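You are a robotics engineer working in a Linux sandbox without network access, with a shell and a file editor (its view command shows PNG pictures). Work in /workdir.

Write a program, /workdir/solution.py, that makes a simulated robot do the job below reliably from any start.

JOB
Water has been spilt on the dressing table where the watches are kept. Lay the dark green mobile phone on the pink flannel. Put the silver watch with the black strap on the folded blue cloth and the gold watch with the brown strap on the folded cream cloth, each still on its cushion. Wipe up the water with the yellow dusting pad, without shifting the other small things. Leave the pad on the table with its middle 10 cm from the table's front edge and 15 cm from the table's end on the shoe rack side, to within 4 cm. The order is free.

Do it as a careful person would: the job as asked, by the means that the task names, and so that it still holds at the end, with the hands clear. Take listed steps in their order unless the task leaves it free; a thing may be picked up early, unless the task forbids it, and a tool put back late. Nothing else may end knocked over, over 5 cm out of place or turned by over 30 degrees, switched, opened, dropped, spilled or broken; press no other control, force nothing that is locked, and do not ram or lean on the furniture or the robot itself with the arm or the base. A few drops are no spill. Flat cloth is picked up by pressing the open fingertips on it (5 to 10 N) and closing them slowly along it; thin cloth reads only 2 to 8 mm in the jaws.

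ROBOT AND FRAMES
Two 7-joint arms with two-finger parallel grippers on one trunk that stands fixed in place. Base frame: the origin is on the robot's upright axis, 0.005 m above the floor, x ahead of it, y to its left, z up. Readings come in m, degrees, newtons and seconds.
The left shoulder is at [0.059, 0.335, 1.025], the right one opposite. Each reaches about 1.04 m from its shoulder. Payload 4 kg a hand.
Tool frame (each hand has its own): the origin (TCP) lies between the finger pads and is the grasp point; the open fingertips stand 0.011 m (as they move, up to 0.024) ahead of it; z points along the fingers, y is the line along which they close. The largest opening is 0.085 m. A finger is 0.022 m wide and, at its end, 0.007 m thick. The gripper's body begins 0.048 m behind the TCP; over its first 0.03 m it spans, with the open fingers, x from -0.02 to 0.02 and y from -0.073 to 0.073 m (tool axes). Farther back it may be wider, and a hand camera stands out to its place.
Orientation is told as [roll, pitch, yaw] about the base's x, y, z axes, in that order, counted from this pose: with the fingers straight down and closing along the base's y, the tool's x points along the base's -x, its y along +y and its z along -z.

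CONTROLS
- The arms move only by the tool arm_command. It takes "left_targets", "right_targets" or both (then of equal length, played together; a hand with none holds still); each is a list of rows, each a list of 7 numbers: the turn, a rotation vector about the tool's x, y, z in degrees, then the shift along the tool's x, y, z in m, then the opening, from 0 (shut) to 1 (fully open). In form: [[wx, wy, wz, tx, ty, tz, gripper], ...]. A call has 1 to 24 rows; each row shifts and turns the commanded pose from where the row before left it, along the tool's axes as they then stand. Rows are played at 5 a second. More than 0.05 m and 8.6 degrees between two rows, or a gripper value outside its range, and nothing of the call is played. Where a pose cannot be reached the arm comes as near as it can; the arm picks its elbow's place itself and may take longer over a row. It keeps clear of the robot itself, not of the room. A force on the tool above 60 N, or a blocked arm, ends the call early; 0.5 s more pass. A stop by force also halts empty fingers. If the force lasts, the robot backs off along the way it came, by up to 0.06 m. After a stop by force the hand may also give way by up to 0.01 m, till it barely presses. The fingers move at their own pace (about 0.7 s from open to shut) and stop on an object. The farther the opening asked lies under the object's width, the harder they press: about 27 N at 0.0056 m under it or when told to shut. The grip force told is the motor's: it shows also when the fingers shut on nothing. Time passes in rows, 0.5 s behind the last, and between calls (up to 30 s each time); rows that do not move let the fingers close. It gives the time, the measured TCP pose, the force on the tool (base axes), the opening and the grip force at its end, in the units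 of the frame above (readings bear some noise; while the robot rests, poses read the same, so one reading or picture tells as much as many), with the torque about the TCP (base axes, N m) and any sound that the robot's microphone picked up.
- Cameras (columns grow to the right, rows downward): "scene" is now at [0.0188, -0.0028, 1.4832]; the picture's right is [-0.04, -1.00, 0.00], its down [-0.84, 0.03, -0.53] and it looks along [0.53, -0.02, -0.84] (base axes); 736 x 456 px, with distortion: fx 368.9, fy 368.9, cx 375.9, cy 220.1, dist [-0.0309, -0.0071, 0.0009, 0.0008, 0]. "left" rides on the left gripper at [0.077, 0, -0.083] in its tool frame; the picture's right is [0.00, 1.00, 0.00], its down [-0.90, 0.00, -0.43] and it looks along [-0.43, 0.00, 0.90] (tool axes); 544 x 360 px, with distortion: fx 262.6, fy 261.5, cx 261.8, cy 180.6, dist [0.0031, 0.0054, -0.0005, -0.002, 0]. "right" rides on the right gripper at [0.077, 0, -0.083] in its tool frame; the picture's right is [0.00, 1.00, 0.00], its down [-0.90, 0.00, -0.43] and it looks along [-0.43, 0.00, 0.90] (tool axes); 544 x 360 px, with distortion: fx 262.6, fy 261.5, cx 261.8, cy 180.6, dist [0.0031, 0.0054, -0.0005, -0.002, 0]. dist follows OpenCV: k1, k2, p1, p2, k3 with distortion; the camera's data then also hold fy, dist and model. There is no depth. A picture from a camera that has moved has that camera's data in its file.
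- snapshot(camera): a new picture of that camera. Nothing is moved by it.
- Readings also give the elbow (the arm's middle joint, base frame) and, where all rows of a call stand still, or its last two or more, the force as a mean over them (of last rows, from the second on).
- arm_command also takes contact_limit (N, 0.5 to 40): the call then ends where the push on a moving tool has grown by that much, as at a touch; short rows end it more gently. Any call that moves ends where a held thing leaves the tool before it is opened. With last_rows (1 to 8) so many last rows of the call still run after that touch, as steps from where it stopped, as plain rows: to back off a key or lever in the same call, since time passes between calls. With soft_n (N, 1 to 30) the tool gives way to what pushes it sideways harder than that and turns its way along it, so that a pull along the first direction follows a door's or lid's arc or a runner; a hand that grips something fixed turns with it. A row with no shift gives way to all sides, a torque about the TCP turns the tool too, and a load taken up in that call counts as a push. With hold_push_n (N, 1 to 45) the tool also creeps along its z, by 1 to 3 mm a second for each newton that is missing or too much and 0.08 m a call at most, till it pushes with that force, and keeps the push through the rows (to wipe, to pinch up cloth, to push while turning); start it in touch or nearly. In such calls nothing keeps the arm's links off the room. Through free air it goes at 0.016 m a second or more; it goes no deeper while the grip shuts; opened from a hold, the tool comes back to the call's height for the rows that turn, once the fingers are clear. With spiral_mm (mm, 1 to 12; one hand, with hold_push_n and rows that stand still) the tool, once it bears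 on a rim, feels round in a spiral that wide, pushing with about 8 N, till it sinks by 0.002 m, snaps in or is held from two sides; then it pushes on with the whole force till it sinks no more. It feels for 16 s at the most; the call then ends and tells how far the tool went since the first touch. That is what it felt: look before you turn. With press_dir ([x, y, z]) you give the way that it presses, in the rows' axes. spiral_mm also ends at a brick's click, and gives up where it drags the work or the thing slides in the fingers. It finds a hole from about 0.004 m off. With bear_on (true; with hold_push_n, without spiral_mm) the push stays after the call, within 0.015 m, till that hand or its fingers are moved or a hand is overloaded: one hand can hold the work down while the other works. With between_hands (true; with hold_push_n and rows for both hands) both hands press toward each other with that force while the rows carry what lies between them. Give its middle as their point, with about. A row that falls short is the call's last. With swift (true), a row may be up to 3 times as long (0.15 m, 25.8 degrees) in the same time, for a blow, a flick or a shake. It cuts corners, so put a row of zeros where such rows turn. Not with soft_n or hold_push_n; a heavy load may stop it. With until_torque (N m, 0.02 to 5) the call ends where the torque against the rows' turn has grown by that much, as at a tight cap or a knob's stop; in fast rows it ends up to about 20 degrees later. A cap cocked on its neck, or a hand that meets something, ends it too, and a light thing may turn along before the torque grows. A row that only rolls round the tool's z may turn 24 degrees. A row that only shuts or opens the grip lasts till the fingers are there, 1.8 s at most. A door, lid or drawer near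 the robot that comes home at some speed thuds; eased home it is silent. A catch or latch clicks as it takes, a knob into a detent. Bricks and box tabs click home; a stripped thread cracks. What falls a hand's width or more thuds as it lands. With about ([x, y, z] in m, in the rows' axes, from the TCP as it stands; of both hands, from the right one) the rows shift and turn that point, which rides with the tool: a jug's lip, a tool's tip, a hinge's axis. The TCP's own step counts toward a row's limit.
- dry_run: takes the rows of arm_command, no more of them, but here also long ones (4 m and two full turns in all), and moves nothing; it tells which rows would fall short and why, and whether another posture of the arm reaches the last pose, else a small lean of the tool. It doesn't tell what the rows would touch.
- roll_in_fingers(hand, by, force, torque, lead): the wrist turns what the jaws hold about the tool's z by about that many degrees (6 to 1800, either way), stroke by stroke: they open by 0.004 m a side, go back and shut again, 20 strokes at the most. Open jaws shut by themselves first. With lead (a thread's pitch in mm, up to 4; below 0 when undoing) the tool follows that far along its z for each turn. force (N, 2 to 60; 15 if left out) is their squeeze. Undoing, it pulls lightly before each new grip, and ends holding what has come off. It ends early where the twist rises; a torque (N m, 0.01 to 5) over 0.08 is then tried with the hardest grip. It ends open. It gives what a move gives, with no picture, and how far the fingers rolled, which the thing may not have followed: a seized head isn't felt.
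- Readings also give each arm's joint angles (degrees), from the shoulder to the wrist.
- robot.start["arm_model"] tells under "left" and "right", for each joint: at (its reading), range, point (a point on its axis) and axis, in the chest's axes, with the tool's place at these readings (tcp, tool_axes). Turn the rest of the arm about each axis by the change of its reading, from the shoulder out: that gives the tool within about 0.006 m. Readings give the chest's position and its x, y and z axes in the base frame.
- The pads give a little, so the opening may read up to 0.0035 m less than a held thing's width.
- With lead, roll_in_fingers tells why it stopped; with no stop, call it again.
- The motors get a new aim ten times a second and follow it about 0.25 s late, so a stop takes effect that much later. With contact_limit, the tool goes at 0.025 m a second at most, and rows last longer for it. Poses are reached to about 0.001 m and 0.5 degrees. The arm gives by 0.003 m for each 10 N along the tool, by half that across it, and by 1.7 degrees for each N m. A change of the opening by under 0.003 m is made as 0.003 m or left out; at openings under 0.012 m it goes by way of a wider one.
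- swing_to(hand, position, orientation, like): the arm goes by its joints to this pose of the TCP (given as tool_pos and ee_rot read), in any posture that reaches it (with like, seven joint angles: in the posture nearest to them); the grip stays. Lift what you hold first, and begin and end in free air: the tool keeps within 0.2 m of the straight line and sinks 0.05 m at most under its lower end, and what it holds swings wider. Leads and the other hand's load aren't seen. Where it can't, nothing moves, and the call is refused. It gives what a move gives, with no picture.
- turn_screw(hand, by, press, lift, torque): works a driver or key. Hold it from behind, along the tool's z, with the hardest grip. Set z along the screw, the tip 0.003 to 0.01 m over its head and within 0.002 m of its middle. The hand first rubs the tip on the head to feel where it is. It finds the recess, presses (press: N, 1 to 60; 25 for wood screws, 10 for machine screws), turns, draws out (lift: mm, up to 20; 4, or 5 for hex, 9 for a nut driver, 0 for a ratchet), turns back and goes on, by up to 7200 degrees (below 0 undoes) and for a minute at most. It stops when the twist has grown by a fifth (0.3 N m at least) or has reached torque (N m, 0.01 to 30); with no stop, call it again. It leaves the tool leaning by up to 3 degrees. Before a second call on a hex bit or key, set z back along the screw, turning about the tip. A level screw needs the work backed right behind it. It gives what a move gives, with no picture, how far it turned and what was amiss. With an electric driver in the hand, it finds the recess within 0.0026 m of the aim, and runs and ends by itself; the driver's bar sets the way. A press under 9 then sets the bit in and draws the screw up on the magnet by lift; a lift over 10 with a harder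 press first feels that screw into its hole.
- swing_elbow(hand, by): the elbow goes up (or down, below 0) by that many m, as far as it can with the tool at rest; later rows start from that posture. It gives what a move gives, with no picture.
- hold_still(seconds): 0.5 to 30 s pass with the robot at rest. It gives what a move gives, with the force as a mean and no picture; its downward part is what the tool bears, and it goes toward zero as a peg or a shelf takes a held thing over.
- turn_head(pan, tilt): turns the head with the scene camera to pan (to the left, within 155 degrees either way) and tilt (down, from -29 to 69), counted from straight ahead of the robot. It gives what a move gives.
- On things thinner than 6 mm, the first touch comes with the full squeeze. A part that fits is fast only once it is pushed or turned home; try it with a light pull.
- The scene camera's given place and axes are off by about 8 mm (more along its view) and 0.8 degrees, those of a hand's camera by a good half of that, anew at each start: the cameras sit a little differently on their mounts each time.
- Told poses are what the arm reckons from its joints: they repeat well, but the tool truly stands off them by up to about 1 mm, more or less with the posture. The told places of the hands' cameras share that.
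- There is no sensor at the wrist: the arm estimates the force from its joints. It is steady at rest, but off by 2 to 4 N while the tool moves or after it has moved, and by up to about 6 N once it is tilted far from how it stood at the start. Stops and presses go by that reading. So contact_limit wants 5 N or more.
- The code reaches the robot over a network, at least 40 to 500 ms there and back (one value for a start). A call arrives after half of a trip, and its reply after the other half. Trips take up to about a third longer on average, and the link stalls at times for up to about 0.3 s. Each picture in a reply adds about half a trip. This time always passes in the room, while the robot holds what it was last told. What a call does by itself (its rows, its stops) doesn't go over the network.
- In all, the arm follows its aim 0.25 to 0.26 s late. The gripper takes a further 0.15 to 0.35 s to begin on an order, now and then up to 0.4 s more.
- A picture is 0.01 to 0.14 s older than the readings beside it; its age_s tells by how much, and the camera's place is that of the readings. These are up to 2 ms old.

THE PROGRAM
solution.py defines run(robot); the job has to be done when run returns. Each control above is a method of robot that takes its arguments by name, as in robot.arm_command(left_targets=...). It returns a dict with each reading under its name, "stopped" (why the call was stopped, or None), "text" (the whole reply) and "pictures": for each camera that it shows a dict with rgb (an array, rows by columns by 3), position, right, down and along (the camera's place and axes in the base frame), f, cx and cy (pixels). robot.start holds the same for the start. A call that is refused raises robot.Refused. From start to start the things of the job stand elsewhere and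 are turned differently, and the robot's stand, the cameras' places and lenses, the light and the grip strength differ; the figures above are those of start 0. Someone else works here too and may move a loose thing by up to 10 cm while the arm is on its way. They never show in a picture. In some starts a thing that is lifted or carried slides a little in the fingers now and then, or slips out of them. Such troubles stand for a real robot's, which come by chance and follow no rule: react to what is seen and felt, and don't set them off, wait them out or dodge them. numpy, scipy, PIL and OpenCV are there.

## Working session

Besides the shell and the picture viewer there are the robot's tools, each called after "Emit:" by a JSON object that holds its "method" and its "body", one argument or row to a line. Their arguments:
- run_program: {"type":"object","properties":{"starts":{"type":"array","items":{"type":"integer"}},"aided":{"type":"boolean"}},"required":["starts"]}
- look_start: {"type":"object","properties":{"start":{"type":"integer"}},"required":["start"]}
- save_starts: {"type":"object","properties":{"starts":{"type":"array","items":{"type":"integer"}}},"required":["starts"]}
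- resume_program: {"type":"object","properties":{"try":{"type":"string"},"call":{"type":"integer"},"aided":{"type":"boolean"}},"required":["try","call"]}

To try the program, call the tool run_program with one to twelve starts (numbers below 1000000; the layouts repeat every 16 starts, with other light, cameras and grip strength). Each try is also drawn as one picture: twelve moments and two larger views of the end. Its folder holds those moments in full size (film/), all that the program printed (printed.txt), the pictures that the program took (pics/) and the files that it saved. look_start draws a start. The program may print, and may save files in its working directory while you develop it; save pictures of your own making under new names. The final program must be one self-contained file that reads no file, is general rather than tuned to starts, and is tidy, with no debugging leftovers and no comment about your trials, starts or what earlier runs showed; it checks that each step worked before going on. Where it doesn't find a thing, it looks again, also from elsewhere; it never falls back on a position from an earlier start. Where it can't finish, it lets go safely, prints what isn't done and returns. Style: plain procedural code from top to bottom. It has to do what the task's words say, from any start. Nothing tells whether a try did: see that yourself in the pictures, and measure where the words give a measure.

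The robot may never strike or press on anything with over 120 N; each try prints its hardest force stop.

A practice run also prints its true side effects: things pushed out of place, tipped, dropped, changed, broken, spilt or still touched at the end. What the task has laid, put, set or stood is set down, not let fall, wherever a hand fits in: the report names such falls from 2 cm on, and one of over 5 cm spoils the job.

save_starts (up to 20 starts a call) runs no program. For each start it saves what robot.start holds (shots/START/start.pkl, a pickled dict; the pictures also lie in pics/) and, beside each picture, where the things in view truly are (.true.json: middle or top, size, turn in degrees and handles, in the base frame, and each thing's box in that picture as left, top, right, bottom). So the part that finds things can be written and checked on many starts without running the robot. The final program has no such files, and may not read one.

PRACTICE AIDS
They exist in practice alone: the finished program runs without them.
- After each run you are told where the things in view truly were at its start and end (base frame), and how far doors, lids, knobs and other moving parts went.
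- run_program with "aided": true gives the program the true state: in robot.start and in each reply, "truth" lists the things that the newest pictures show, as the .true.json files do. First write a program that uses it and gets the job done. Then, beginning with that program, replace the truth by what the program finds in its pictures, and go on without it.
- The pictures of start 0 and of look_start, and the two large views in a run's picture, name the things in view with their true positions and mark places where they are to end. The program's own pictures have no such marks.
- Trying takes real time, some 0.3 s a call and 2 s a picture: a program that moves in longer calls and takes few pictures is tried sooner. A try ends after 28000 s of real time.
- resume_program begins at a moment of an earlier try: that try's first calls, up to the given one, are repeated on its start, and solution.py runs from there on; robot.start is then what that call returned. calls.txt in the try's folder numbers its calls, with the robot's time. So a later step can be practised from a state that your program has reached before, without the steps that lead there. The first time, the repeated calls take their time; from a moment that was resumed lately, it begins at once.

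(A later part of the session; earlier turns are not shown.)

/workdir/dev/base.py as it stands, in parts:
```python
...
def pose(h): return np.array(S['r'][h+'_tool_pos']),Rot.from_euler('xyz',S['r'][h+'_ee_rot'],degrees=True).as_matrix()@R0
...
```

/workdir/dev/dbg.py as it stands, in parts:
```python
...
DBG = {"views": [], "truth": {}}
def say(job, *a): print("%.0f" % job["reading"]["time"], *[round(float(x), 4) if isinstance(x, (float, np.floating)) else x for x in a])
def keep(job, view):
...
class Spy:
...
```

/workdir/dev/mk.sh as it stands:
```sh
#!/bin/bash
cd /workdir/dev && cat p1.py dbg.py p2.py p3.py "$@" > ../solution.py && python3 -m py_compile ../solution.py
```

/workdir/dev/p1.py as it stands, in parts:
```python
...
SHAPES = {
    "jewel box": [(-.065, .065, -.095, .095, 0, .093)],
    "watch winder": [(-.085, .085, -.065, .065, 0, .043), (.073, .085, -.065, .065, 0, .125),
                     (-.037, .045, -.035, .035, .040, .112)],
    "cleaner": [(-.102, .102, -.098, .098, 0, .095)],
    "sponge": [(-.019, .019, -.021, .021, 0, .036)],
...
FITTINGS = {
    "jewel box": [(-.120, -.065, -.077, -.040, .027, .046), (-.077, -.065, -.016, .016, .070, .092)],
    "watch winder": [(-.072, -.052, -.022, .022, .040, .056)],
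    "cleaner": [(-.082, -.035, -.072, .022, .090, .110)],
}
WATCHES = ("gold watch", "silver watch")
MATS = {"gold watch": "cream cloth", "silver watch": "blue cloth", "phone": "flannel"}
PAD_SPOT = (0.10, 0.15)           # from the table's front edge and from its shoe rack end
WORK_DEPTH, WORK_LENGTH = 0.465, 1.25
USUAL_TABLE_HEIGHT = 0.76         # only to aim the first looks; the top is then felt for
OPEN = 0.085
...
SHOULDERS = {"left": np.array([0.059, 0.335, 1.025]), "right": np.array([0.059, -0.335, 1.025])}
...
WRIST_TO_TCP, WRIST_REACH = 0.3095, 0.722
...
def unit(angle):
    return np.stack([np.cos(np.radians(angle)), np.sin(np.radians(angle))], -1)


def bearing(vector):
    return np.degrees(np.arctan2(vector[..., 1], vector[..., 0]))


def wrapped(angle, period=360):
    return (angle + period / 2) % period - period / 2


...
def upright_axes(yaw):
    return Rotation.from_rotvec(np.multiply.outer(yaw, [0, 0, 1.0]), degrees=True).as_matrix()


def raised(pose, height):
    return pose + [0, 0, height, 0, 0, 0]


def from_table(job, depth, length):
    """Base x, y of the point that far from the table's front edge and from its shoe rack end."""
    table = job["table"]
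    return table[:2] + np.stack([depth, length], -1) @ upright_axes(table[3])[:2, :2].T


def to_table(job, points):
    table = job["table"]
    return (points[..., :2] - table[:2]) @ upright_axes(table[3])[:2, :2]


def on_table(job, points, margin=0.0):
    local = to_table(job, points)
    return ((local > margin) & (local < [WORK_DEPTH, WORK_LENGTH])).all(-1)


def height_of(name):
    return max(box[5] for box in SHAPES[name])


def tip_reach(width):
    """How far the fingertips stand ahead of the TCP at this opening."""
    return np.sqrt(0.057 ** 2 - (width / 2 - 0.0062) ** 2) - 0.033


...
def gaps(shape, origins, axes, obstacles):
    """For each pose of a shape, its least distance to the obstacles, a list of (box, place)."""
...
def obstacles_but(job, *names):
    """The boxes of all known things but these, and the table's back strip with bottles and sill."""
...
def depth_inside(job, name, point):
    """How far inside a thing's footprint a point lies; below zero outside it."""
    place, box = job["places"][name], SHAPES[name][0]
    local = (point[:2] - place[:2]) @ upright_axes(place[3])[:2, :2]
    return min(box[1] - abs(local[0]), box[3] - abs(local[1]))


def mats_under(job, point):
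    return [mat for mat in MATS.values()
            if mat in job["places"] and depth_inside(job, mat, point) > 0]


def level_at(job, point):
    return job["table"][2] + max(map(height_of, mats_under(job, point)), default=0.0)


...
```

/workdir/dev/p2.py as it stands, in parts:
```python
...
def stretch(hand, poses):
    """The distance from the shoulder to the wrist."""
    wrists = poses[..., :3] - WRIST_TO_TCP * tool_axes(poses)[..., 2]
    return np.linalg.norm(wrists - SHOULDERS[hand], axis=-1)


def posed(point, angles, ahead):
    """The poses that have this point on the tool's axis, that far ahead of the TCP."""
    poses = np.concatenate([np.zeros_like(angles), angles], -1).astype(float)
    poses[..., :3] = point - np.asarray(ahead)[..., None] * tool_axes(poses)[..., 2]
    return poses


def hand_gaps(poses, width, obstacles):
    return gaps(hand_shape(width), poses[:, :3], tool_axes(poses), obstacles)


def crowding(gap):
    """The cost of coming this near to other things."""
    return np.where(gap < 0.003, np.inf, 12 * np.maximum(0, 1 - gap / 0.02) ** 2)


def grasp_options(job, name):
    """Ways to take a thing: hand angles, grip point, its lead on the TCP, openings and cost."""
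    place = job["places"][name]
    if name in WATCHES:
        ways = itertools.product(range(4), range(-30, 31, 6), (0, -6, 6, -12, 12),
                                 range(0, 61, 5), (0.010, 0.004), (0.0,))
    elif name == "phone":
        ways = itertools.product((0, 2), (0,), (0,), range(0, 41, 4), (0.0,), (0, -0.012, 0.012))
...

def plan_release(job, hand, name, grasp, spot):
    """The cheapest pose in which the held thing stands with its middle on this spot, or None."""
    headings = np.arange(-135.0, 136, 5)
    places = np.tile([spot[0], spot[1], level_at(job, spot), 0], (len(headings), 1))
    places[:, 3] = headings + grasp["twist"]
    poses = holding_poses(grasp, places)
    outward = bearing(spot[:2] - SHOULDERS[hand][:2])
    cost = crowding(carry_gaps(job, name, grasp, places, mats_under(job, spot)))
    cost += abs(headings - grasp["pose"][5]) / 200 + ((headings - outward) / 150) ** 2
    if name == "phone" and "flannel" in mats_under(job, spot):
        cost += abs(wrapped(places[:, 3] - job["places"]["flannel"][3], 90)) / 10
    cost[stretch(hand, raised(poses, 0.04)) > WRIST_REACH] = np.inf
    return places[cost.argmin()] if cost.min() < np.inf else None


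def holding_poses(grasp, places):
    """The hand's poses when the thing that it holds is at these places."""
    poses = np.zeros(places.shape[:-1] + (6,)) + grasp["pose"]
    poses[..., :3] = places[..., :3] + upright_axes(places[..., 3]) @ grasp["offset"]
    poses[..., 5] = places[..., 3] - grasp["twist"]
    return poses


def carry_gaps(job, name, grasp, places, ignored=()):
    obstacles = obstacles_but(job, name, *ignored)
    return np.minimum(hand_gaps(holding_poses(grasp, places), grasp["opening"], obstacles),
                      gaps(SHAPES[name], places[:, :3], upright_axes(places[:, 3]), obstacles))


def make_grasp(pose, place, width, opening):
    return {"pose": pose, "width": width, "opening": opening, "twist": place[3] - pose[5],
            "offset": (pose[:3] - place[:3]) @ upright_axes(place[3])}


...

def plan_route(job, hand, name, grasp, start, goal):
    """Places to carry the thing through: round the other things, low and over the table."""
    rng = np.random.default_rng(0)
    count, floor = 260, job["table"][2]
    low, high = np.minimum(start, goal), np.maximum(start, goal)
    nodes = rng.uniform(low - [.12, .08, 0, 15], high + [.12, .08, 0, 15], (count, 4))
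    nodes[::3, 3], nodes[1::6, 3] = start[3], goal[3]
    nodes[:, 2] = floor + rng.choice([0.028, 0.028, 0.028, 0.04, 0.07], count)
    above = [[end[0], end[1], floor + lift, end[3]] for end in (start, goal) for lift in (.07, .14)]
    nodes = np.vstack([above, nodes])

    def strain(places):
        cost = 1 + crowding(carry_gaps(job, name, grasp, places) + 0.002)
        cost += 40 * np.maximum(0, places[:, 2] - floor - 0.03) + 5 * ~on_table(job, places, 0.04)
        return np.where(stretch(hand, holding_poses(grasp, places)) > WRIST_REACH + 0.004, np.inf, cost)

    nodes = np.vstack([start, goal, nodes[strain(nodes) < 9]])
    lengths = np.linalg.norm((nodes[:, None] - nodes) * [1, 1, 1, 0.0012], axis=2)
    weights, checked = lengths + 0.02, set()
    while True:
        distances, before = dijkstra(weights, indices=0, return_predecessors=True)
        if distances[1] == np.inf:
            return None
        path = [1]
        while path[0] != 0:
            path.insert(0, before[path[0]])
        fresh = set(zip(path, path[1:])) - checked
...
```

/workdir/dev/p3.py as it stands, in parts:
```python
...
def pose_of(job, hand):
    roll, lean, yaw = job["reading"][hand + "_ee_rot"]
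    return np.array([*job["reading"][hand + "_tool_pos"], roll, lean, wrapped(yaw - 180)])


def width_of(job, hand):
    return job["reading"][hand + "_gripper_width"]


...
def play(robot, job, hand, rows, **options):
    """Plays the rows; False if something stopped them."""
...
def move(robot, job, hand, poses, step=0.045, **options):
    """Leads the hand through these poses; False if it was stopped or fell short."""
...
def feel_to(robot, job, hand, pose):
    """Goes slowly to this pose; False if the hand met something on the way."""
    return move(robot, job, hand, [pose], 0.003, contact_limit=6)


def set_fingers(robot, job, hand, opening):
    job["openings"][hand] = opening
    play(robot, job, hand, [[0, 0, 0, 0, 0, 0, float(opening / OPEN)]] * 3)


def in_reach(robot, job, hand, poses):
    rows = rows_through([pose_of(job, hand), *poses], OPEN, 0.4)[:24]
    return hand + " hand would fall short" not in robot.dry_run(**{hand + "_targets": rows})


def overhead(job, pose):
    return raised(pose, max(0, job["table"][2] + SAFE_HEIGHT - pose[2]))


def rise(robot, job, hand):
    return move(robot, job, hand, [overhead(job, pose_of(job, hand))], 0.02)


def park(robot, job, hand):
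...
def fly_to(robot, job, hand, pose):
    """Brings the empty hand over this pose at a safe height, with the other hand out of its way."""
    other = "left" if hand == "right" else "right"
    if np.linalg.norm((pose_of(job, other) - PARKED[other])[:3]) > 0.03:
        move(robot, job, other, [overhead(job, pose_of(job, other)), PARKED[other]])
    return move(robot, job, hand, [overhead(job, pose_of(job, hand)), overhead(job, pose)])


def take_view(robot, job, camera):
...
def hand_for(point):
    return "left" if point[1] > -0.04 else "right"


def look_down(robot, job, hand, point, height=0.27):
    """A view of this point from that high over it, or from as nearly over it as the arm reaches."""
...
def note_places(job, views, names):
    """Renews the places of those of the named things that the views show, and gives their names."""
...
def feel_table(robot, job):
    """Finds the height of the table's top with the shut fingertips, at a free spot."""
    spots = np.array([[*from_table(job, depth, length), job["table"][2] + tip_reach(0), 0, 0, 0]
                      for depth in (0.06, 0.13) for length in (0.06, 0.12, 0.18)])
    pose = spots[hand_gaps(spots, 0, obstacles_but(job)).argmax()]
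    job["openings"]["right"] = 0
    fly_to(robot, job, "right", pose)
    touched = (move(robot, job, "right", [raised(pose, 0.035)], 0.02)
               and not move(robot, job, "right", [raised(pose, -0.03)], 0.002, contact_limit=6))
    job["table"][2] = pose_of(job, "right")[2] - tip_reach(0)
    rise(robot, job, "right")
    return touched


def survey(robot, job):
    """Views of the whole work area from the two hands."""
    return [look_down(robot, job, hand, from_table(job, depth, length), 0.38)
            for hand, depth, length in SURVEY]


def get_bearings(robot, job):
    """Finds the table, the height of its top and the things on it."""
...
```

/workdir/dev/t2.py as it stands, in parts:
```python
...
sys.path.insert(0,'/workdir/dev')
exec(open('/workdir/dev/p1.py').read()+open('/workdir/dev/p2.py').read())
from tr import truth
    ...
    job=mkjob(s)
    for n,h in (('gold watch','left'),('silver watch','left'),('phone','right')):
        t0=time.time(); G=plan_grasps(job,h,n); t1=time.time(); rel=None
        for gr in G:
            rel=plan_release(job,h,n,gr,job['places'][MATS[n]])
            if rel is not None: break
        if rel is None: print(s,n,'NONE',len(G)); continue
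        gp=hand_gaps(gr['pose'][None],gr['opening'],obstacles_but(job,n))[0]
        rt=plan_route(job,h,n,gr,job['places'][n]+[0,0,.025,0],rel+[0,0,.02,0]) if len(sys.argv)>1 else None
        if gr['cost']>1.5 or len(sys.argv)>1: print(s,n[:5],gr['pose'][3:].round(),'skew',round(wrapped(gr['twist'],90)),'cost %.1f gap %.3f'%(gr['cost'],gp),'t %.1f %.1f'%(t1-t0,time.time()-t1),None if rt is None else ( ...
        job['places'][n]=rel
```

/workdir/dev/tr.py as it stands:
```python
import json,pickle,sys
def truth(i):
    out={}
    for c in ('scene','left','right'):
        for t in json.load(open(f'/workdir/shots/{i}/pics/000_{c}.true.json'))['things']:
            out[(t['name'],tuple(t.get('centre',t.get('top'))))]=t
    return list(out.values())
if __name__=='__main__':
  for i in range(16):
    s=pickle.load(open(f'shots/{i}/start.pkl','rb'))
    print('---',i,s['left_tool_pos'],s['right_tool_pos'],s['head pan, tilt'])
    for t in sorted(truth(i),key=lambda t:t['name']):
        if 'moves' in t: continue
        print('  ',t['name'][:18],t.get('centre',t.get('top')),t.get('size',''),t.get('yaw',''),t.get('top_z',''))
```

View /workdir/dev/m.png

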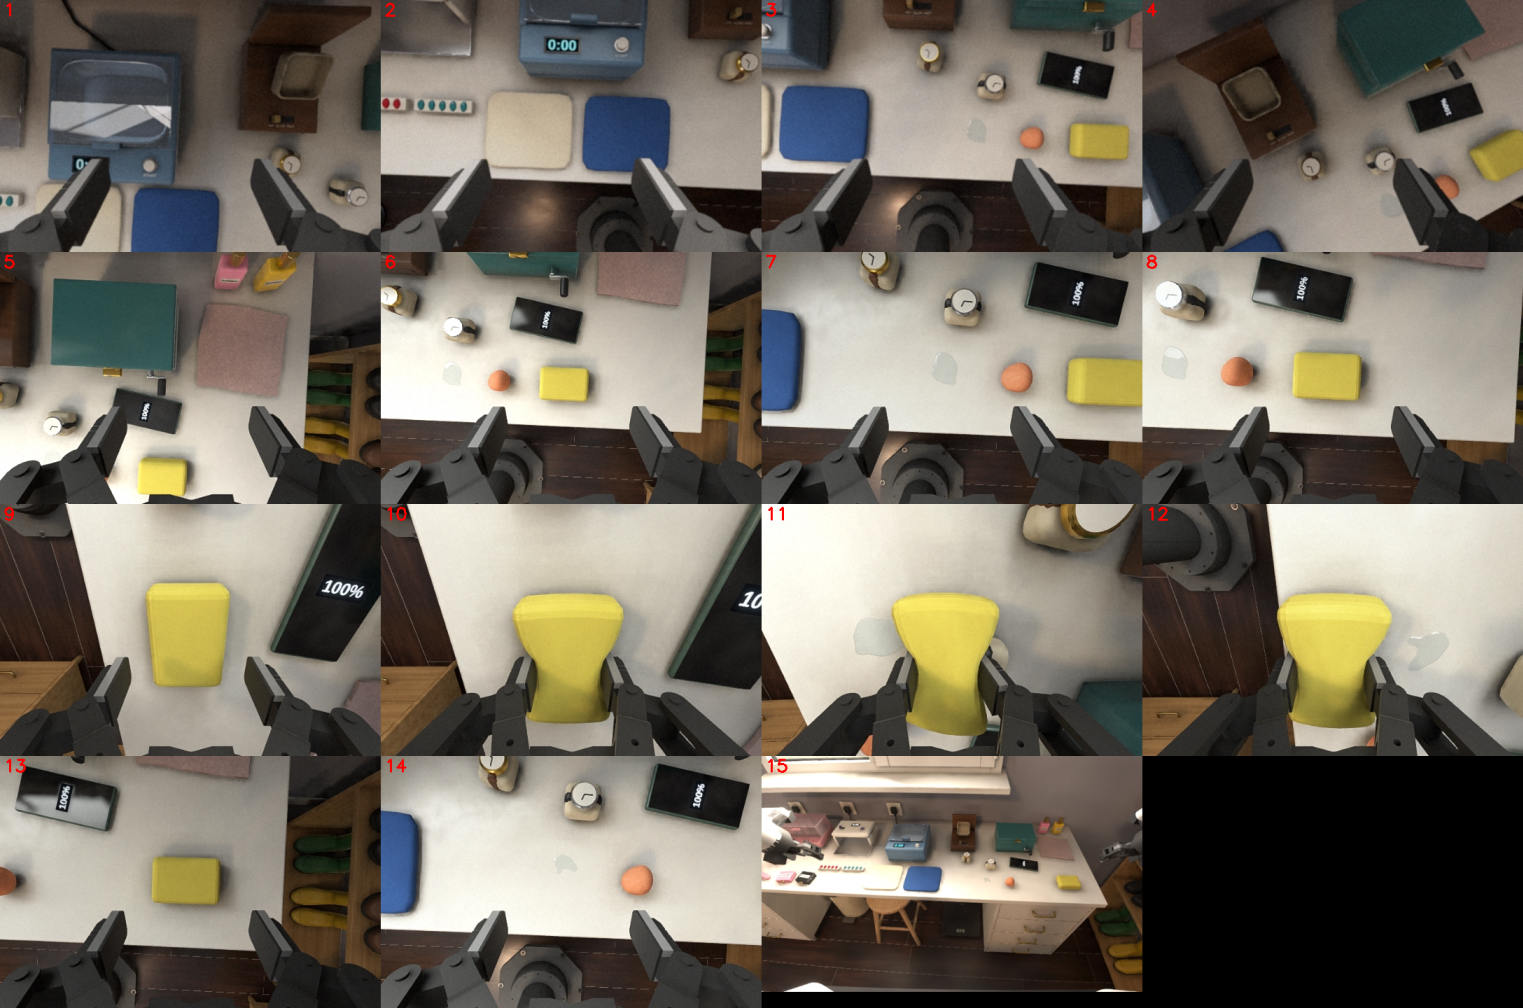

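```bash
cd /workdir && python3 - <<'E'
p='/workdir/dev/p2.py'; s=open(p).read()
a=s.index('def crowding'); b=s.index('def plan_release')
s=s[:a]+'''def crowding(gap):
    """The cost of coming this near to other things."""
    return 12 * np.maximum(0, 1 - gap / 0.02) ** 2 + FORBIDDEN * (gap < 0.003)


def overreach(hand, poses):
    """The cost of poses from which the arm could not lift."""
    excess = stretch(hand, raised(poses, 0.04)) - WRIST_REACH
    return np.where(excess > 0, FORBIDDEN + 1000 * excess, 0)


'''+s[b:]
a=s.index('def make_grasp'); b=s.index('def plan_route')
s=s[:a]+'''def weigh_grasps(job, hand, name, side, choices):
    """The poses, openings and costs of grasps on this side, for rows of choices as in GRIP_RANGES."""
    place, box = job["places"][name], SHAPES[name][0]
    skew, roll, lean, along, across = choices
    width, breadth = (2 * box[3], 2 * box[1]) if side % 2 else (2 * box[1], 2 * box[3])
    closing = wrapped(place[3] + 90 * side - 90) + 90 + skew
    heading = closing - 90 + roll * np.sin(np.radians(lean))
    openings = np.minimum(OPEN, width + 0.018 + 2 * abs(across)
                          + np.radians(abs(skew)) * breadth / 2 + np.radians(abs(roll)) * 0.02)
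    depth = 0.0 if name == "phone" else 0.009
    height = 0.001 + 0.011 * np.sin(np.radians(abs(lean))) if name == "phone" else 0.019
    points = np.zeros((len(lean), 3)) + place[:3]
    points[:, :2] += along[:, None] * unit(closing - 90) + across[:, None] * unit(closing)
    points[:, 2] += height
    poses = posed(points, np.stack([roll, lean, heading], -1), tip_reach(width) - depth)
    at_goal = poses + [*goal_of(job, name) - place[:2], 0, 0, 0, 0]
    at_goal[:, 5] = bearing(goal_of(job, name) - SHOULDERS[hand][:2])
    obstacles = obstacles_but(job, name, *mats_under(job, place))
    gap = np.min([hand_gaps(raised(poses, lift), np.median(openings), obstacles)
                  for lift in (0, 0.03)], 0)
    costs = ((skew / 12) ** 2 + (roll / 8) ** 2 + (lean / 35) ** 2 + (heading / 130) ** 2
             + (along / GRIP_RANGES[name][3][1]) ** 2 * 4 + (across / 0.006) ** 2 + 0.5 * (side % 2)
             + crowding(gap) + overreach(hand, poses) + overreach(hand, raised(at_goal, 0.05))
             + FORBIDDEN * (abs(heading) > 138))
    job["dbg"] = gap  # DEV
    return poses, openings, costs


def plan_grasps(job, hand, name):
    """The best grasp on each side that this hand reaches without touching anything, best first."""
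    place, grasps = job["places"][name], []
    for side in (0, 1, 2, 3) if name in WATCHES else (0, 2):
        fit = optimize.differential_evolution(
            lambda choices: weigh_grasps(job, hand, name, side, choices)[2], GRIP_RANGES[name],
            maxiter=25, popsize=12, seed=0, polish=False, vectorized=True, updating="deferred")
        (pose,), (opening,), (cost,) = weigh_grasps(job, hand, name, side, fit.x[:, None])
        if cost < FORBIDDEN:
            grasps.append({"pose": pose, "opening": opening, "cost": cost, "twist": place[3] - pose[5],
                           "offset": (pose[:3] - place[:3]) @ upright_axes(place[3])})
            grasps[-1]["dbg"] = (side, (fit.x * [1, 1, 1, 1000, 1000]).round(), round(job["dbg"][0] * 1000))  # DEV
    return sorted(grasps, key=lambda grasp: grasp["cost"])


'''+s[b:]
s=s.replace('''    cost[stretch(hand, raised(poses, 0.04)) > WRIST_REACH] = np.inf
    return places[cost.argmin()] if cost.min() < np.inf else None''','''    cost += overreach(hand, poses)
    return places[cost.argmin()] if cost.min() < FORBIDDEN else None''')
s=s.replace('''def hand_gaps(''','''def goal_of(job, name):
    return from_table(job, *PAD_SPOT) if name == "pad" else job["places"][MATS[name]][:2]


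def hand_gaps(''',1)
s=s.replace('''        return np.where(stretch(hand, holding_poses(grasp, places)) > WRIST_REACH + 0.004, np.inf, cost)''','''        cost += overreach(hand, raised(holding_poses(grasp, places), -0.05))
        return np.where(cost < FORBIDDEN, cost, np.inf)''')
open(p,'w').write(s)
p='/workdir/dev/p1.py'; s=open(p).read()
s=s.replace('''PAD_SPOT =''','''# How far a grasp may be skewed, rolled, leaned, and shifted along and across the fingers' faces.
WATCH_GRIPS = [(-30, 30), (-20, 20), (-25, 50), (-.008, .008), (-.012, .012)]
GRIP_RANGES = {"gold watch": WATCH_GRIPS, "silver watch": WATCH_GRIPS,
               "phone": [(0, 0), (0, 0), (0, 45), (-.020, .020), (-.002, .002)],
               "pad": [(-10, 10), (0, 0), (0, 35), (-.008, .008), (-.002, .002)]}
FORBIDDEN = 100                   # the cost of what cannot be done
PAD_SPOT =''',1)
open(p,'w').write(s)
p='/workdir/dev/t2.py'; s=open(p).read()
a=s.index("        gp=hand_gaps"); b=s.index("        rt=plan")
s=s[:a]+s[b:]
s=s.replace("'skew',round(wrapped(gr['twist'],90)),'cost %.1f gap %.3f'%(gr['cost'],gp)","gr['dbg'],'cost %.1f'%gr['cost']").replace("if gr['cost']>1.5 or len(sys.argv)>1","if gr['cost']>1.5 or n=='phone'")
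s=s.replace("(('gold watch','left'),('silver watch','left'),('phone','right'))","(('gold watch','left'),('silver watch','left'),('pad','right'),('phone','right'))").replace("job['places'][MATS[n]]","goal_of(job,n)")
open(p,'w').write(s)
E
python3 dev/t2.py r
```

```text
0 silve [-14.   2. -98.] (2, array([  1., -14.,   2.,  -1.,  -1.]), 19) cost 3.7 t 0.7 0.3 (3, 0.032)
0 phone [ 0. 45. 82.] (2, array([  0.,   0.,  45., -17.,   2.]), 11) cost 7.3 t 0.1 0.5 (4, 0.04)
1 phone NONE 0
2 gold  [ 17. -12.  86.] (1, array([  9.,  17., -12.,  -1.,   1.]), 16) cost 6.5 t 0.7 0.6 (4, 0.032)
2 pad [ 0. 28. 82.] (2, array([-10.,   0.,  28.,  -1.,   0.]), 14) cost 2.9 t 0.2 0.0 (2, 0.025)
2 phone [   0.   15. -101.] (2, array([ 0.,  0., 15., -7.,  2.]), 13) cost 3.0 t 0.1 0.3 (4, 0.028)
3 pad [  0.   1. -89.] (0, array([ 2.,  0.,  1.,  0., -2.]), 12) cost 2.4 t 0.3 0.0 (2, 0.025)
3 phone [  0.  19. -90.] (2, array([ 0.,  0., 19.,  0., -1.]), 16) cost 1.3 t 0.2 0.2 (4, 0.028)
4 phone [  0.  15. -77.] (0, array([ 0.,  0., 15., -7.,  0.]), 17) cost 1.2 t 0.2 0.4 None
5 phone [  0.  18. -55.] (2, array([ 0.,  0., 18., -9.,  0.]), 17) cost 1.6 t 0.2 0.4 None
6 phone NONE 0
7 phone NONE 0
8 silve [-15.  -1. -86.] (2, array([  0., -15.,  -1.,   1.,  -3.]), 17) cost 4.4 t 0.5 0.1 (3, 0.032)
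8 phone [ 0. 16. -1.] (0, array([ 0.,  0., 16., -2.,  0.]), 19) cost 0.3 t 0.2 5.8 (5, 0.07)
9 silve [-14.  22. -68.] (1, array([  0., -14.,  22.,   2.,  -0.]), 14) cost 5.6 t 0.7 0.3 (3, 0.032)
9 phone NONE 0
10 phone [  0.  15. -86.] (0, array([ 0.,  0., 15., -0., -2.]), 18) cost 0.9 t 0.2 0.4 (4, 0.028)
11 phone [ 0. 10. 79.] (0, array([ 0.,  0., 10.,  0.,  2.]), 15) cost 1.3 t 0.2 3.8 (5, 0.07)
12 silve [-3. 25.  7.] (3, array([ 5., -3., 25., -1., -6.]), 14) cost 3.6 t 0.6 0.0 (2, 0.032)
12 phone NONE 0
13 phone [   0.   11. -100.] (0, array([ 0.,  0., 11.,  0., -2.]), 7) cost 6.0 t 0.1 0.5 (5, 0.028)
14 gold  [20. 27. 55.] (3, array([13., 20., 27.,  3.,  6.]), 9) cost 13.7 t 0.6 0.7 (5, 0.032)
14 phone [ 0. 16. -5.] (0, array([ 0.,  0., 16., -0.,  0.]), 38) cost 0.2 t 0.2 3.1 (5, 0.07)
15 silve [ 2.  5. 57.] (3, array([-4.,  2.,  5., -0.,  3.]), 16) cost 1.6 t 0.7 0.0 (2, 0.032)
15 phone [ 0. 41. 47.] (0, array([  0.,   0.,  41., -10.,   2.]), 11) cost 5.0 t 0.2 3.4 (5, 0.07)
```

```bash
cd /workdir && python3 - <<'E'
p='/workdir/dev/dbg.py'; s=open(p).read()
s=s.replace('''else x for x in a])''','''else x for x in a], file=open("log.txt", "a"))''')
open(p,'w').write(s)
p='/workdir/dev/p2.py'; s=open(p).read()
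s=s.replace('''            grasps.append({"pose": pose, "opening": opening, "cost": cost, "twist": place[3] - pose[5],
                           "offset": (pose[:3] - place[:3]) @ upright_axes(place[3])})
''','''            grasps.append(dict(make_grasp(hand, pose, opening, place), cost=cost))
''')
s=s.replace('''def holding_poses(''','''def make_grasp(hand, pose, opening, place):
    return {"hand": hand, "pose": pose, "opening": opening, "twist": place[3] - pose[5],
            "offset": (pose[:3] - place[:3]) @ upright_axes(place[3])}


def holding_poses(''',1)
s+='''

def plan_slide(job):
    """Two fingertips on the phone and a place to slide it to, where the hand has room to take it."""
    start = job["places"]["phone"]
    ends = start + np.random.default_rng(0).normal(0, [0.045, 0.06, 0, 12], (300, 4))
    leans = np.outer([0, 0, 1, 0, 0], [10, 20, 30])
    costs = np.linalg.norm((ends - start) * [15, 15, 0, 0.02], axis=1) + [
        min(weigh_grasps(dict(job, places=dict(job["places"], phone=end)), "right", "phone",
                         side, leans)[2].min() for side in (0, 2)) for end in ends]
    costs += crowding(gaps(SHAPES["phone"], ends[:, :3], upright_axes(ends[:, 3]),
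                           obstacles_but(job, "phone"))) + FORBIDDEN * ~on_table(job, ends, 0.07)
    plans = []
    for hand, turn, lean in itertools.product(SHOULDERS, (0, 180), (0, 12, 24, 36, 48)):
        angles = np.array([0, lean, wrapped(start[3] + turn)])
        top = start[:3] + [0, 0, height_of("phone") + 0.011 * np.sin(np.radians(lean))]
        touch = make_grasp(hand, posed(top, angles, tip_reach(0.05)), 0.05, start)
        for index in np.argsort(costs)[:12]:
            places = np.linspace(start, ends[index], 8)
            poses = holding_poses(touch, places)
            strain = (crowding(carry_gaps(job, "phone", touch, places) + 0.004) + overreach(hand, poses)
                      + FORBIDDEN * (abs(poses[:, 5]) > 138)).max()
            plans.append((costs[index] + strain + (lean / 25) ** 2, touch, ends[index]))
    cost, touch, end = min(plans, key=lambda plan: plan[0])
    return (touch, end) if cost < FORBIDDEN else None
'''
open(p,'w').write(s)
p='/workdir/dev/t2.py'; s=open(p).read()
s=s.replace("        t0=time.time(); G=plan_grasps","""        if n=='phone':
            G=plan_grasps(job,h,n)
            if not G or G[0]['cost']>5.5:
                t0=time.time(); sl=plan_slide(job)
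                print(s,'slide',sl and (sl[0]['hand'],sl[0]['pose'][3:].round(),((sl[1]-job['places'][n])*[1000,1000,1,1]).round()),round(time.time()-t0,1))
                if sl: job['places'][n]=sl[1]
        t0=time.time(); G=plan_grasps""").replace("if gr['cost']>1.5 or n=='phone'","if n=='phone'")
s=s.replace("        job['places'][n]=rel","        if rt is None and len(sys.argv)>1: print('  rel',rel,job['places'][n],carry_gaps(job,n,gr,np.array([job['places'][n]+[0,0,.025,0],rel+[0,0,.02,0]])),stretch(h,holding_poses(gr,rel)))\n        job['places'][n]=rel")
open(p,'w').write(s)
E
python3 dev/t2.py r
```

```text
0 slide ('right', array([ 0.,  0., -8.]), array([-24.,  -8.,   0., -12.])) 0.7
0 phone [ 0. 15. 70.] (2, array([ 0.,  0., 15., -2.,  0.]), 19) cost 0.5 t 0.2 0.4 (4, 0.028)
1 slide None 0.7
1 phone NONE 0
2 phone [   0.   15. -101.] (2, array([ 0.,  0., 15., -7.,  2.]), 13) cost 3.0 t 0.2 0.3 (4, 0.028)
3 phone [  0.  19. -90.] (2, array([ 0.,  0., 19.,  0., -1.]), 16) cost 1.3 t 0.2 0.2 (4, 0.028)
4 phone [  0.  15. -77.] (0, array([ 0.,  0., 15., -7.,  0.]), 17) cost 1.2 t 0.2 0.4 None
  rel [ 0.821 -0.525  0.766 85.   ] [ 0.698 -0.317  0.76  13.   ] [-0.007  0.02 ] 0.697170061187733
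5 phone [  0.  18. -55.] (2, array([ 0.,  0., 18., -9.,  0.]), 17) cost 1.6 t 0.2 0.4 None
  rel [  0.84   -0.374   0.766 -85.   ] [   0.677   -0.208    0.76  -145.   ] [-0.007  0.02 ] 0.6763109088424889
6 slide ('right', array([ 0., 12., 21.]), array([-17.,  10.,   0.,  13.])) 0.7
6 phone [  0.  21. -56.] (0, array([ 0.,  0., 21., -0., -0.]), 37) cost 0.5 t 0.2 3.1 (4, 0.07)
7 slide ('right', array([  0.,   0., -13.]), array([-38., -31.,   0., -18.])) 0.7
7 phone [ 0. 17. 59.] (2, array([ 0.,  0., 17.,  0.,  0.]), 21) cost 0.5 t 0.2 0.7 (4, 0.028)
8 phone [ 0. 16. -1.] (0, array([ 0.,  0., 16., -2.,  0.]), 19) cost 0.3 t 0.2 6.0 (5, 0.07)
9 slide ('right', array([ 0., 12.,  4.]), array([-20.,  -9.,   0.,  23.])) 0.7
9 phone [  0.  19. -63.] (0, array([ 0.,  0., 19.,  0., -0.]), 35) cost 0.5 t 0.2 2.5 (4, 0.07)
10 phone [  0.  15. -86.] (0, array([ 0.,  0., 15., -0., -2.]), 18) cost 0.9 t 0.2 0.5 (4, 0.028)
11 phone [ 0. 10. 79.] (0, array([ 0.,  0., 10.,  0.,  2.]), 15) cost 1.3 t 0.2 3.7 (5, 0.07)
12 slide ('right', array([ 0., 12., -1.]), array([-24.,  22.,   0.,  11.])) 0.6
12 phone [  0.  14. -80.] (0, array([ 0.,  0., 14., -0., -0.]), 23) cost 0.5 t 0.2 0.3 (4, 0.028)
13 slide ('right', array([  0.,   0., -10.]), array([-17.,  13.,   0.,  12.])) 0.6
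13 phone [  0.  10. -88.] (0, array([ 0.,  0., 10.,  0., -0.]), 20) cost 0.5 t 0.2 1.2 (6, 0.04)
14 phone [ 0. 16. -5.] (0, array([ 0.,  0., 16., -0.,  0.]), 38) cost 0.2 t 0.2 3.2 (5, 0.07)
15 phone [ 0. 41. 47.] (0, array([  0.,   0.,  41., -10.,   2.]), 11) cost 5.0 t 0.2 3.4 (5, 0.07)
```

```bash
cd /workdir && python3 - <<'E'
p='/workdir/dev/p2.py'; s=open(p).read()
a=s.index("    plans = []\n    for hand, turn, lean")
s=s[:a]+'''    touches = []
    for hand, turn, lean, across, along in itertools.product(
            SHOULDERS, (0, 180), (0, 12, 24, 36, 48), (0, -0.014, 0.014), (0, -0.016, 0.016)):
        point = [across, along, height_of("phone") + 0.011 * np.sin(np.radians(lean))]
        pose = posed(start[:3] + upright_axes(start[3]) @ point,
                     np.array([0, lean, wrapped(start[3] + turn)]), tip_reach(0.05))
        touches.append(dict(make_grasp(hand, pose, 0.05, start),
                            cost=(lean / 25) ** 2 + 60 * np.hypot(across, along)))

    def strain(touch, places):
        poses = holding_poses(touch, places)
        return touch["cost"] + max(crowding(carry_gaps(job, "phone", touch, places) + 0.002)
                                   + overreach(touch["hand"], poses))

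    touches.sort(key=lambda touch: strain(touch, start[None]))
    plans = [(costs[i] + strain(touch, np.linspace(start, ends[i], 8)), touch, ends[i])
             for touch in touches[:8] for i in np.argsort(costs)[:20]]
    cost, touch, end = min(plans, key=lambda plan: plan[0])
    return (touch, end) if cost < FORBIDDEN else None
'''
s=s.replace('''    """The cost of poses from which the arm could not lift."""
    excess = stretch(hand, raised(poses, 0.04)) - WRIST_REACH
    return np.where(excess > 0, FORBIDDEN + 1000 * excess, 0)''','''    """The cost of poses that twist the wrist too far, or from which the arm could not lift."""
    excess = np.maximum(1000 * (stretch(hand, raised(poses, 0.04)) - WRIST_REACH),
                        abs(poses[..., 5]) - 138)
    return np.where(excess > 0, FORBIDDEN + excess, 0)''')
s=s.replace('''overreach(hand, raised(at_goal, 0.05))
             + FORBIDDEN * (abs(heading) > 138))''','''overreach(hand, raised(at_goal, 0.05)))''')
s=s.replace("def plan_release(job, hand, name, grasp, spot):","def plan_release(job, name, grasp, spot):").replace("    headings = np.arange(-135.0, 136, 5)","    hand, headings = grasp[\"hand\"], np.arange(-135.0, 136, 5)")
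a=s.index("def plan_route"); b=s.index("    def strain(places)")
s=s[:a]+'''def plan_route(job, name, grasp, start, goal):
    """Places to carry the thing through: round the other things, low and over the table."""
    rng = np.random.default_rng(0)
    count, floor = 500, job["table"][2]
    low, high = np.minimum(start, goal), np.maximum(start, goal)
    nodes = rng.uniform(low - [.10, .06, 0, 15], high + [.10, .06, 0, 15], (count, 4))
    lengthwise = job["table"][3] + 180 * np.round((low[3] + high[3] - 2 * job["table"][3]) / 360)
    nodes[0::5, 3], nodes[1::5, 3], nodes[2::5, 3] = start[3], goal[3], lengthwise
    nodes[:, 2] = floor + rng.choice([0.024, 0.024, 0.024, 0.044, 0.06], count)
    above = [[end[0], end[1], floor + lift, end[3]] for end in (start, goal)
             for lift in (0.03, 0.044, 0.06, 0.14)]
    nodes = np.vstack([above, nodes])

'''+s[b:]
s=s.replace("cost += overreach(hand, raised(holding_poses(grasp, places), -0.05))","cost += overreach(grasp[\"hand\"], raised(holding_poses(grasp, places), -0.05))")
s=s.replace("cost += 40 * np.maximum(0, places[:, 2] - floor - 0.03) + 5","cost += 60 * abs(places[:, 2] - floor - 0.027) + 5")
s=s.replace("nodes = np.vstack([start, goal, nodes[strain(nodes) < 9]])","nodes = np.vstack([start, goal, nodes[strain(nodes) < 10][:180]])")
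s=s.replace("weights, checked = lengths + 0.02, set()","costs = np.minimum(strain(nodes), 10)\n    weights, checked = lengths * (costs[:, None] + costs) / 2 + 0.02, set()")
open(p,'w').write(s)
p='/workdir/dev/t2.py'; s=open(p).read()
s=s.replace("plan_release(job,h,","plan_release(job,").replace("plan_route(job,h,n,gr,job['places'][n]+[0,0,.025,0],rel+[0,0,.02,0])","plan_route(job,n,gr,job['places'][n]+[0,0,.008,0],rel+[0,0,.018,0])")
open(p,'w').write(s)
E
python3 dev/t2.py r
```

```text
0 slide ('right', array([ 0.,  0., -8.]), array([-24.,  -8.,   0., -12.])) 0.7
0 phone [ 0. 15. 70.] (2, array([ 0.,  0., 15., -2.,  0.]), 19) cost 0.5 t 0.2 0.4 (4, 0.03)
1 slide ('right', array([ 0., 24., 15.]), array([-29.,  -8.,   0.,  18.])) 0.7
1 phone [  0.  23. -57.] (0, array([ 0.,  0., 23., -2., -2.]), 18) cost 0.8 t 0.2 0.2 (4, 0.024)
2 phone [   0.   15. -101.] (2, array([ 0.,  0., 15., -7.,  2.]), 13) cost 3.0 t 0.2 0.5 (4, 0.024)
3 phone [  0.  19. -90.] (2, array([ 0.,  0., 19.,  0., -1.]), 16) cost 1.3 t 0.2 0.3 (5, 0.024)
4 phone [  0.  15. -77.] (0, array([ 0.,  0., 15., -7.,  0.]), 17) cost 1.2 t 0.2 0.1 (4, 0.024)
5 phone [  0.  18. -55.] (2, array([ 0.,  0., 18., -9.,  0.]), 17) cost 1.6 t 0.2 0.1 (4, 0.024)
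6 slide ('right', array([ 0., 12., 21.]), array([-17.,  10.,   0.,  13.])) 0.7
6 phone [  0.  21. -56.] (0, array([ 0.,  0., 21., -0., -0.]), 37) cost 0.5 t 0.2 3.4 (6, 0.024)
7 slide ('right', array([  0.,   0., -13.]), array([-38., -31.,   0., -18.])) 0.7
7 phone [ 0. 17. 59.] (2, array([ 0.,  0., 17.,  0.,  0.]), 21) cost 0.5 t 0.2 1.8 (6, 0.024)
8 phone [ 0. 16. -1.] (0, array([ 0.,  0., 16., -2.,  0.]), 19) cost 0.3 t 0.2 5.5 (7, 0.044)
9 slide ('right', array([ 0., 12.,  4.]), array([-20.,  -9.,   0.,  23.])) 0.7
9 phone [  0.  19. -63.] (0, array([ 0.,  0., 19.,  0., -0.]), 35) cost 0.5 t 0.2 0.9 (6, 0.024)
10 phone [  0.  15. -86.] (0, array([ 0.,  0., 15., -0., -2.]), 18) cost 0.9 t 0.2 0.6 (4, 0.024)
11 phone [ 0. 10. 79.] (0, array([ 0.,  0., 10.,  0.,  2.]), 15) cost 1.3 t 0.2 1.4 (5, 0.03)
12 slide ('right', array([ 0., 12., -1.]), array([-24.,  22.,   0.,  11.])) 0.7
12 phone [  0.  14. -80.] (0, array([ 0.,  0., 14., -0., -0.]), 23) cost 0.5 t 0.2 0.2 (5, 0.024)
13 slide ('right', array([  0.,   0., -10.]), array([-17.,  13.,   0.,  12.])) 0.7
13 phone [  0.  10. -88.] (0, array([ 0.,  0., 10.,  0., -0.]), 20) cost 0.5 t 0.2 0.5 (5, 0.024)
14 phone [ 0. 16. -5.] (0, array([ 0.,  0., 16., -0.,  0.]), 38) cost 0.2 t 0.2 2.9 (5, 0.03)
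15 phone [ 0. 41. 47.] (0, array([  0.,   0.,  41., -10.,   2.]), 11) cost 5.0 t 0.2 2.6 (5, 0.024)
```

```bash
cd /workdir && python3 - <<'E'
p='/workdir/dev/p3.py'; s=open(p).read()
s=s.replace('''    job["table"][2] = pose_of(job, "right")[2] - tip_reach(0)
''','''    z0 = pose_of(job, "right")[2] - tip_reach(0)  # DEV
    play(robot, job, "right", [[0] * 7] * 8, hold_push_n=6)
    job["table"][2] = pose_of(job, "right")[2] - tip_reach(0)
    say(job, "table", z0, job["table"][2], job["reading"]["right_wrist_force"], [t["foot_top_z"][0] for t in DBG["last"] or [] if "pad" in t["name"]])  # DEV
''')
open(p,'w').write(s)
E
cat > dev/p4.py <<'E'


# ---------------------------------------------------------------- moving things

def apart(place, other):
    return np.linalg.norm(place[:2] - other[:2])


def locate(robot, job, name):
    """Looks closely at a thing: where it was last seen, else wherever a new survey shows it."""
    for _ in range(3):
        if name in job["places"]:
            before = job["places"][name]
            if name in note_places(job, [look_down(robot, job, hand_for(before), before)], [name]):
                if apart(job["places"][name], before) < 0.04:
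                    return True
                continue
        note_places(job, survey(robot, job), LOOSE)
    return False


def in_place(job, name):
    place = job["places"][name]
    if name == "pad":
        return apart(place, goal_of(job, name)) < 0.015
    box = SHAPES[name][0]
    corners = np.array(list(itertools.product(box[:2], box[2:4], [0]))) @ upright_axes(place[3]).T
    return MATS[name] in job["places"] and all(
        depth_inside(job, MATS[name], place[:3] + corner) > 0 for corner in corners)


def choose_plan(robot, job, name, spot, most=FORBIDDEN):
    """A grasp costing at most this much, with which the arm can bring the thing to the spot."""
    hand, place = "left" if name in WATCHES else "right", job["places"][name]
    for grasp in plan_grasps(job, hand, name):
        goal = plan_release(job, name, grasp, spot)
        say(job, name, "grasp", grasp["pose"][3:].round(), grasp["dbg"], round(grasp["cost"], 1), goal)  # DEV
        if grasp["cost"] < most and goal is not None:
            poses = [overhead(job, grasp["pose"]), *holding_poses(grasp, np.array([place, goal]))]
            if in_reach(robot, job, hand, poses):
                return grasp
    return None


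def approach(robot, job, name, grasp):
    """Brings the open hand to just over its grasp; the pose to go on to, or None if it has moved."""
    hand, planned = grasp["hand"], job["places"][name]
    job["openings"][hand] = grasp["opening"]
    pose = grasp["pose"]
    fly_to(robot, job, hand, pose)
    for height in (0.09, 0.035):
        if not (feel_to(robot, job, hand, raised(pose, height))
                and name in note_places(job, [take_view(robot, job, hand)], [name])):
            return None
        place = job["places"][name]
        place[3] = planned[3] + wrapped(place[3] - planned[3], 180)
        if apart(place, planned) > 0.008 or abs(place[3] - planned[3]) > 12:
            return None
        pose = holding_poses(grasp, place)
    return pose


def holds(job, hand, name):
    """Whether the fingers are stopped by something as wide as this thing."""
    least, most = HELD_WIDTHS[name]
    return least < width_of(job, hand) < most and job["reading"][hand + "_grip_force"] > 3


def let_go(robot, job, hand, opening):
    set_fingers(robot, job, hand, opening)
    rise(robot, job, hand)


def pick_up(robot, job, name, grasp):
    hand = grasp["hand"]
    pose = approach(robot, job, name, grasp)
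    if pose is not None:
        feel_to(robot, job, hand, pose)
        if pose_of(job, hand)[2] < pose[2] + 0.003:
            set_fingers(robot, job, hand, SQUEEZES[name])
            say(job, name, "shut", width_of(job, hand), job["reading"][hand + "_grip_force"], job["reading"][hand + "_wrist_force"])  # DEV
            if holds(job, hand, name):
                return True
    let_go(robot, job, hand, grasp["opening"])
    return False


def held_place(job, grasp):
    pose = pose_of(job, grasp["hand"])
    yaw = pose[5] + grasp["twist"]
    return np.array([*pose[:3] - upright_axes(yaw) @ grasp["offset"], yaw])


def carry(robot, job, name, grasp, goal):
    """Carries the held thing to just over this place; False if it was lost or there is no way."""
    hand = grasp["hand"]
    route = plan_route(job, name, grasp, held_place(job, grasp) + [0, 0, 0.008, 0],
                       goal + [0, 0, 0.018, 0])
    say(job, "route", None if route is None else (np.c_[to_table(job, route), route[:, 2] - job["table"][2]] * 1000).round().astype(int).tolist())  # DEV
    arrived = route is not None and move(robot, job, hand, holding_poses(grasp, route), 0.015)
    job["places"][name] = held_place(job, grasp)
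    return arrived and holds(job, hand, name)


def set_down(robot, job, name, grasp):
    """Lowers what the hand still holds until it stands, and lets go."""
    hand, place = grasp["hand"], held_place(job, grasp)
    place[2] = level_at(job, place)
    if holds(job, hand, name):
        feel_to(robot, job, hand, raised(holding_poses(grasp, place), -0.002))
    say(job, name, "down", held_place(job, grasp)[2] - place[2], width_of(job, hand), job["reading"][hand + "_wrist_force"])  # DEV
    job["places"][name] = place
    let_go(robot, job, hand, grasp["opening"])


def deliver(robot, job, name, grasp):
    """Carries the held thing to its goal, follows its mat if that has moved, and sets it down."""
    for _ in range(3):
        goal = plan_release(job, name, grasp, goal_of(job, name))
        if goal is None or not carry(robot, job, name, grasp, goal) or name not in MATS:
            break
        note_places(job, [take_view(robot, job, grasp["hand"])], [MATS[name]])
        if apart(goal, goal_of(job, name)) < 0.015:
            break
    set_down(robot, job, name, grasp)


def slide_phone(robot, job):
    """Draws the phone out into the open with two fingertips."""
    plan = plan_slide(job)
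    if plan is not None:
        touch, end = plan
        hand = touch["hand"]
        say(job, "slide", hand, touch["pose"][3:], end - job["places"]["phone"], end)  # DEV
        pose = approach(robot, job, "phone", touch)
        if pose is not None:
            feel_to(robot, job, hand, pose)
            if pose_of(job, hand)[2] < pose[2] + 0.004:
                move(robot, job, hand, [pose_of(job, hand)] * 6, hold_push_n=6)
                say(job, "pressed", pose_of(job, hand) - pose, job["reading"][hand + "_wrist_force"])  # DEV
                move(robot, job, hand, [pose_of(job, hand) + holding_poses(touch, end) - pose],
                     0.006, hold_push_n=6)
                say(job, "slid", job["reading"][hand + "_wrist_force"])  # DEV
                job["places"]["phone"] = end
        rise(robot, job, hand)


def relocate(robot, job, name):
    """Brings a thing to where it belongs; True once a close look shows it there."""
    for attempt in range(7):
        if not locate(robot, job, name):
            return False
        if in_place(job, name):
            return True
        roomy = 5.5 if name == "phone" and attempt < 3 else FORBIDDEN
        grasp = choose_plan(robot, job, name, goal_of(job, name), roomy)
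        if grasp is None and name == "phone":
            slide_phone(robot, job)
        elif grasp is None:
            return False
        elif pick_up(robot, job, name, grasp):
            deliver(robot, job, name, grasp)
    return False
E
python3 - <<'E'
p='/workdir/dev/p1.py'; s=open(p).read()
s=s.replace('''# How far a grasp may''','''LOOSE = [name for name in SHAPES if name not in FITTINGS]
SQUEEZES = {"gold watch": 0.030, "silver watch": 0.030, "phone": 0.055, "pad": 0.040}
HELD_WIDTHS = {"gold watch": (.038, .068), "silver watch": (.038, .068), "phone": (.061, .074),
               "pad": (.036, .050)}
# How far a grasp may''',1)
open(p,'w').write(s)
E
cat > dev/e2.py <<'E'


def run(robot):
    robot = Spy(robot)
    job = {"reading": robot.start, "table": np.array([0.5, -0.55, USUAL_TABLE_HEIGHT, 0.0]), "places": {}, "whites": {}, "offsets": {}, "openings": {"left": OPEN, "right": OPEN}}
    say(job, get_bearings(robot, job), job["table"])
    for n in WATCHES: say(job, n, "RESULT", relocate(robot, job, n))
    hand = "right"
    w = from_table(job, 0.087, 0.52)
    look_down(robot, job, "left", w); look_down(robot, job, hand, w)
    for _ in range(3):
        locate(robot, job, "pad")
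        g = choose_plan(robot, job, "pad", w)
        if pick_up(robot, job, "pad", g): break
    q = job["places"]["pad"].copy(); q[:2] = from_table(job, 0.15, 0.52)
    carry(robot, job, "pad", g, q)
    P = holding_poses(g, q)
    feel_to(robot, job, hand, P)
    q[:2] = from_table(job, 0.035, 0.52); P2 = holding_poses(g, q)
    move(robot, job, hand, [P2], 0.008, hold_push_n=6); say(job, pose_of(job, hand) - holding_poses(g, q), job["reading"][hand + "_wrist_force"], width_of(job, hand))
    take_view(robot, job, hand)
    deliver(robot, job, "pad", g)
    look_down(robot, job, hand, w)
    for n in ("pad", "phone"): say(job, n, "RESULT", relocate(robot, job, n))
    park(robot, job, hand); take_view(robot, job, "scene")
E
dev/mk.sh p4.py e2.py
```

```text
(no output)
```

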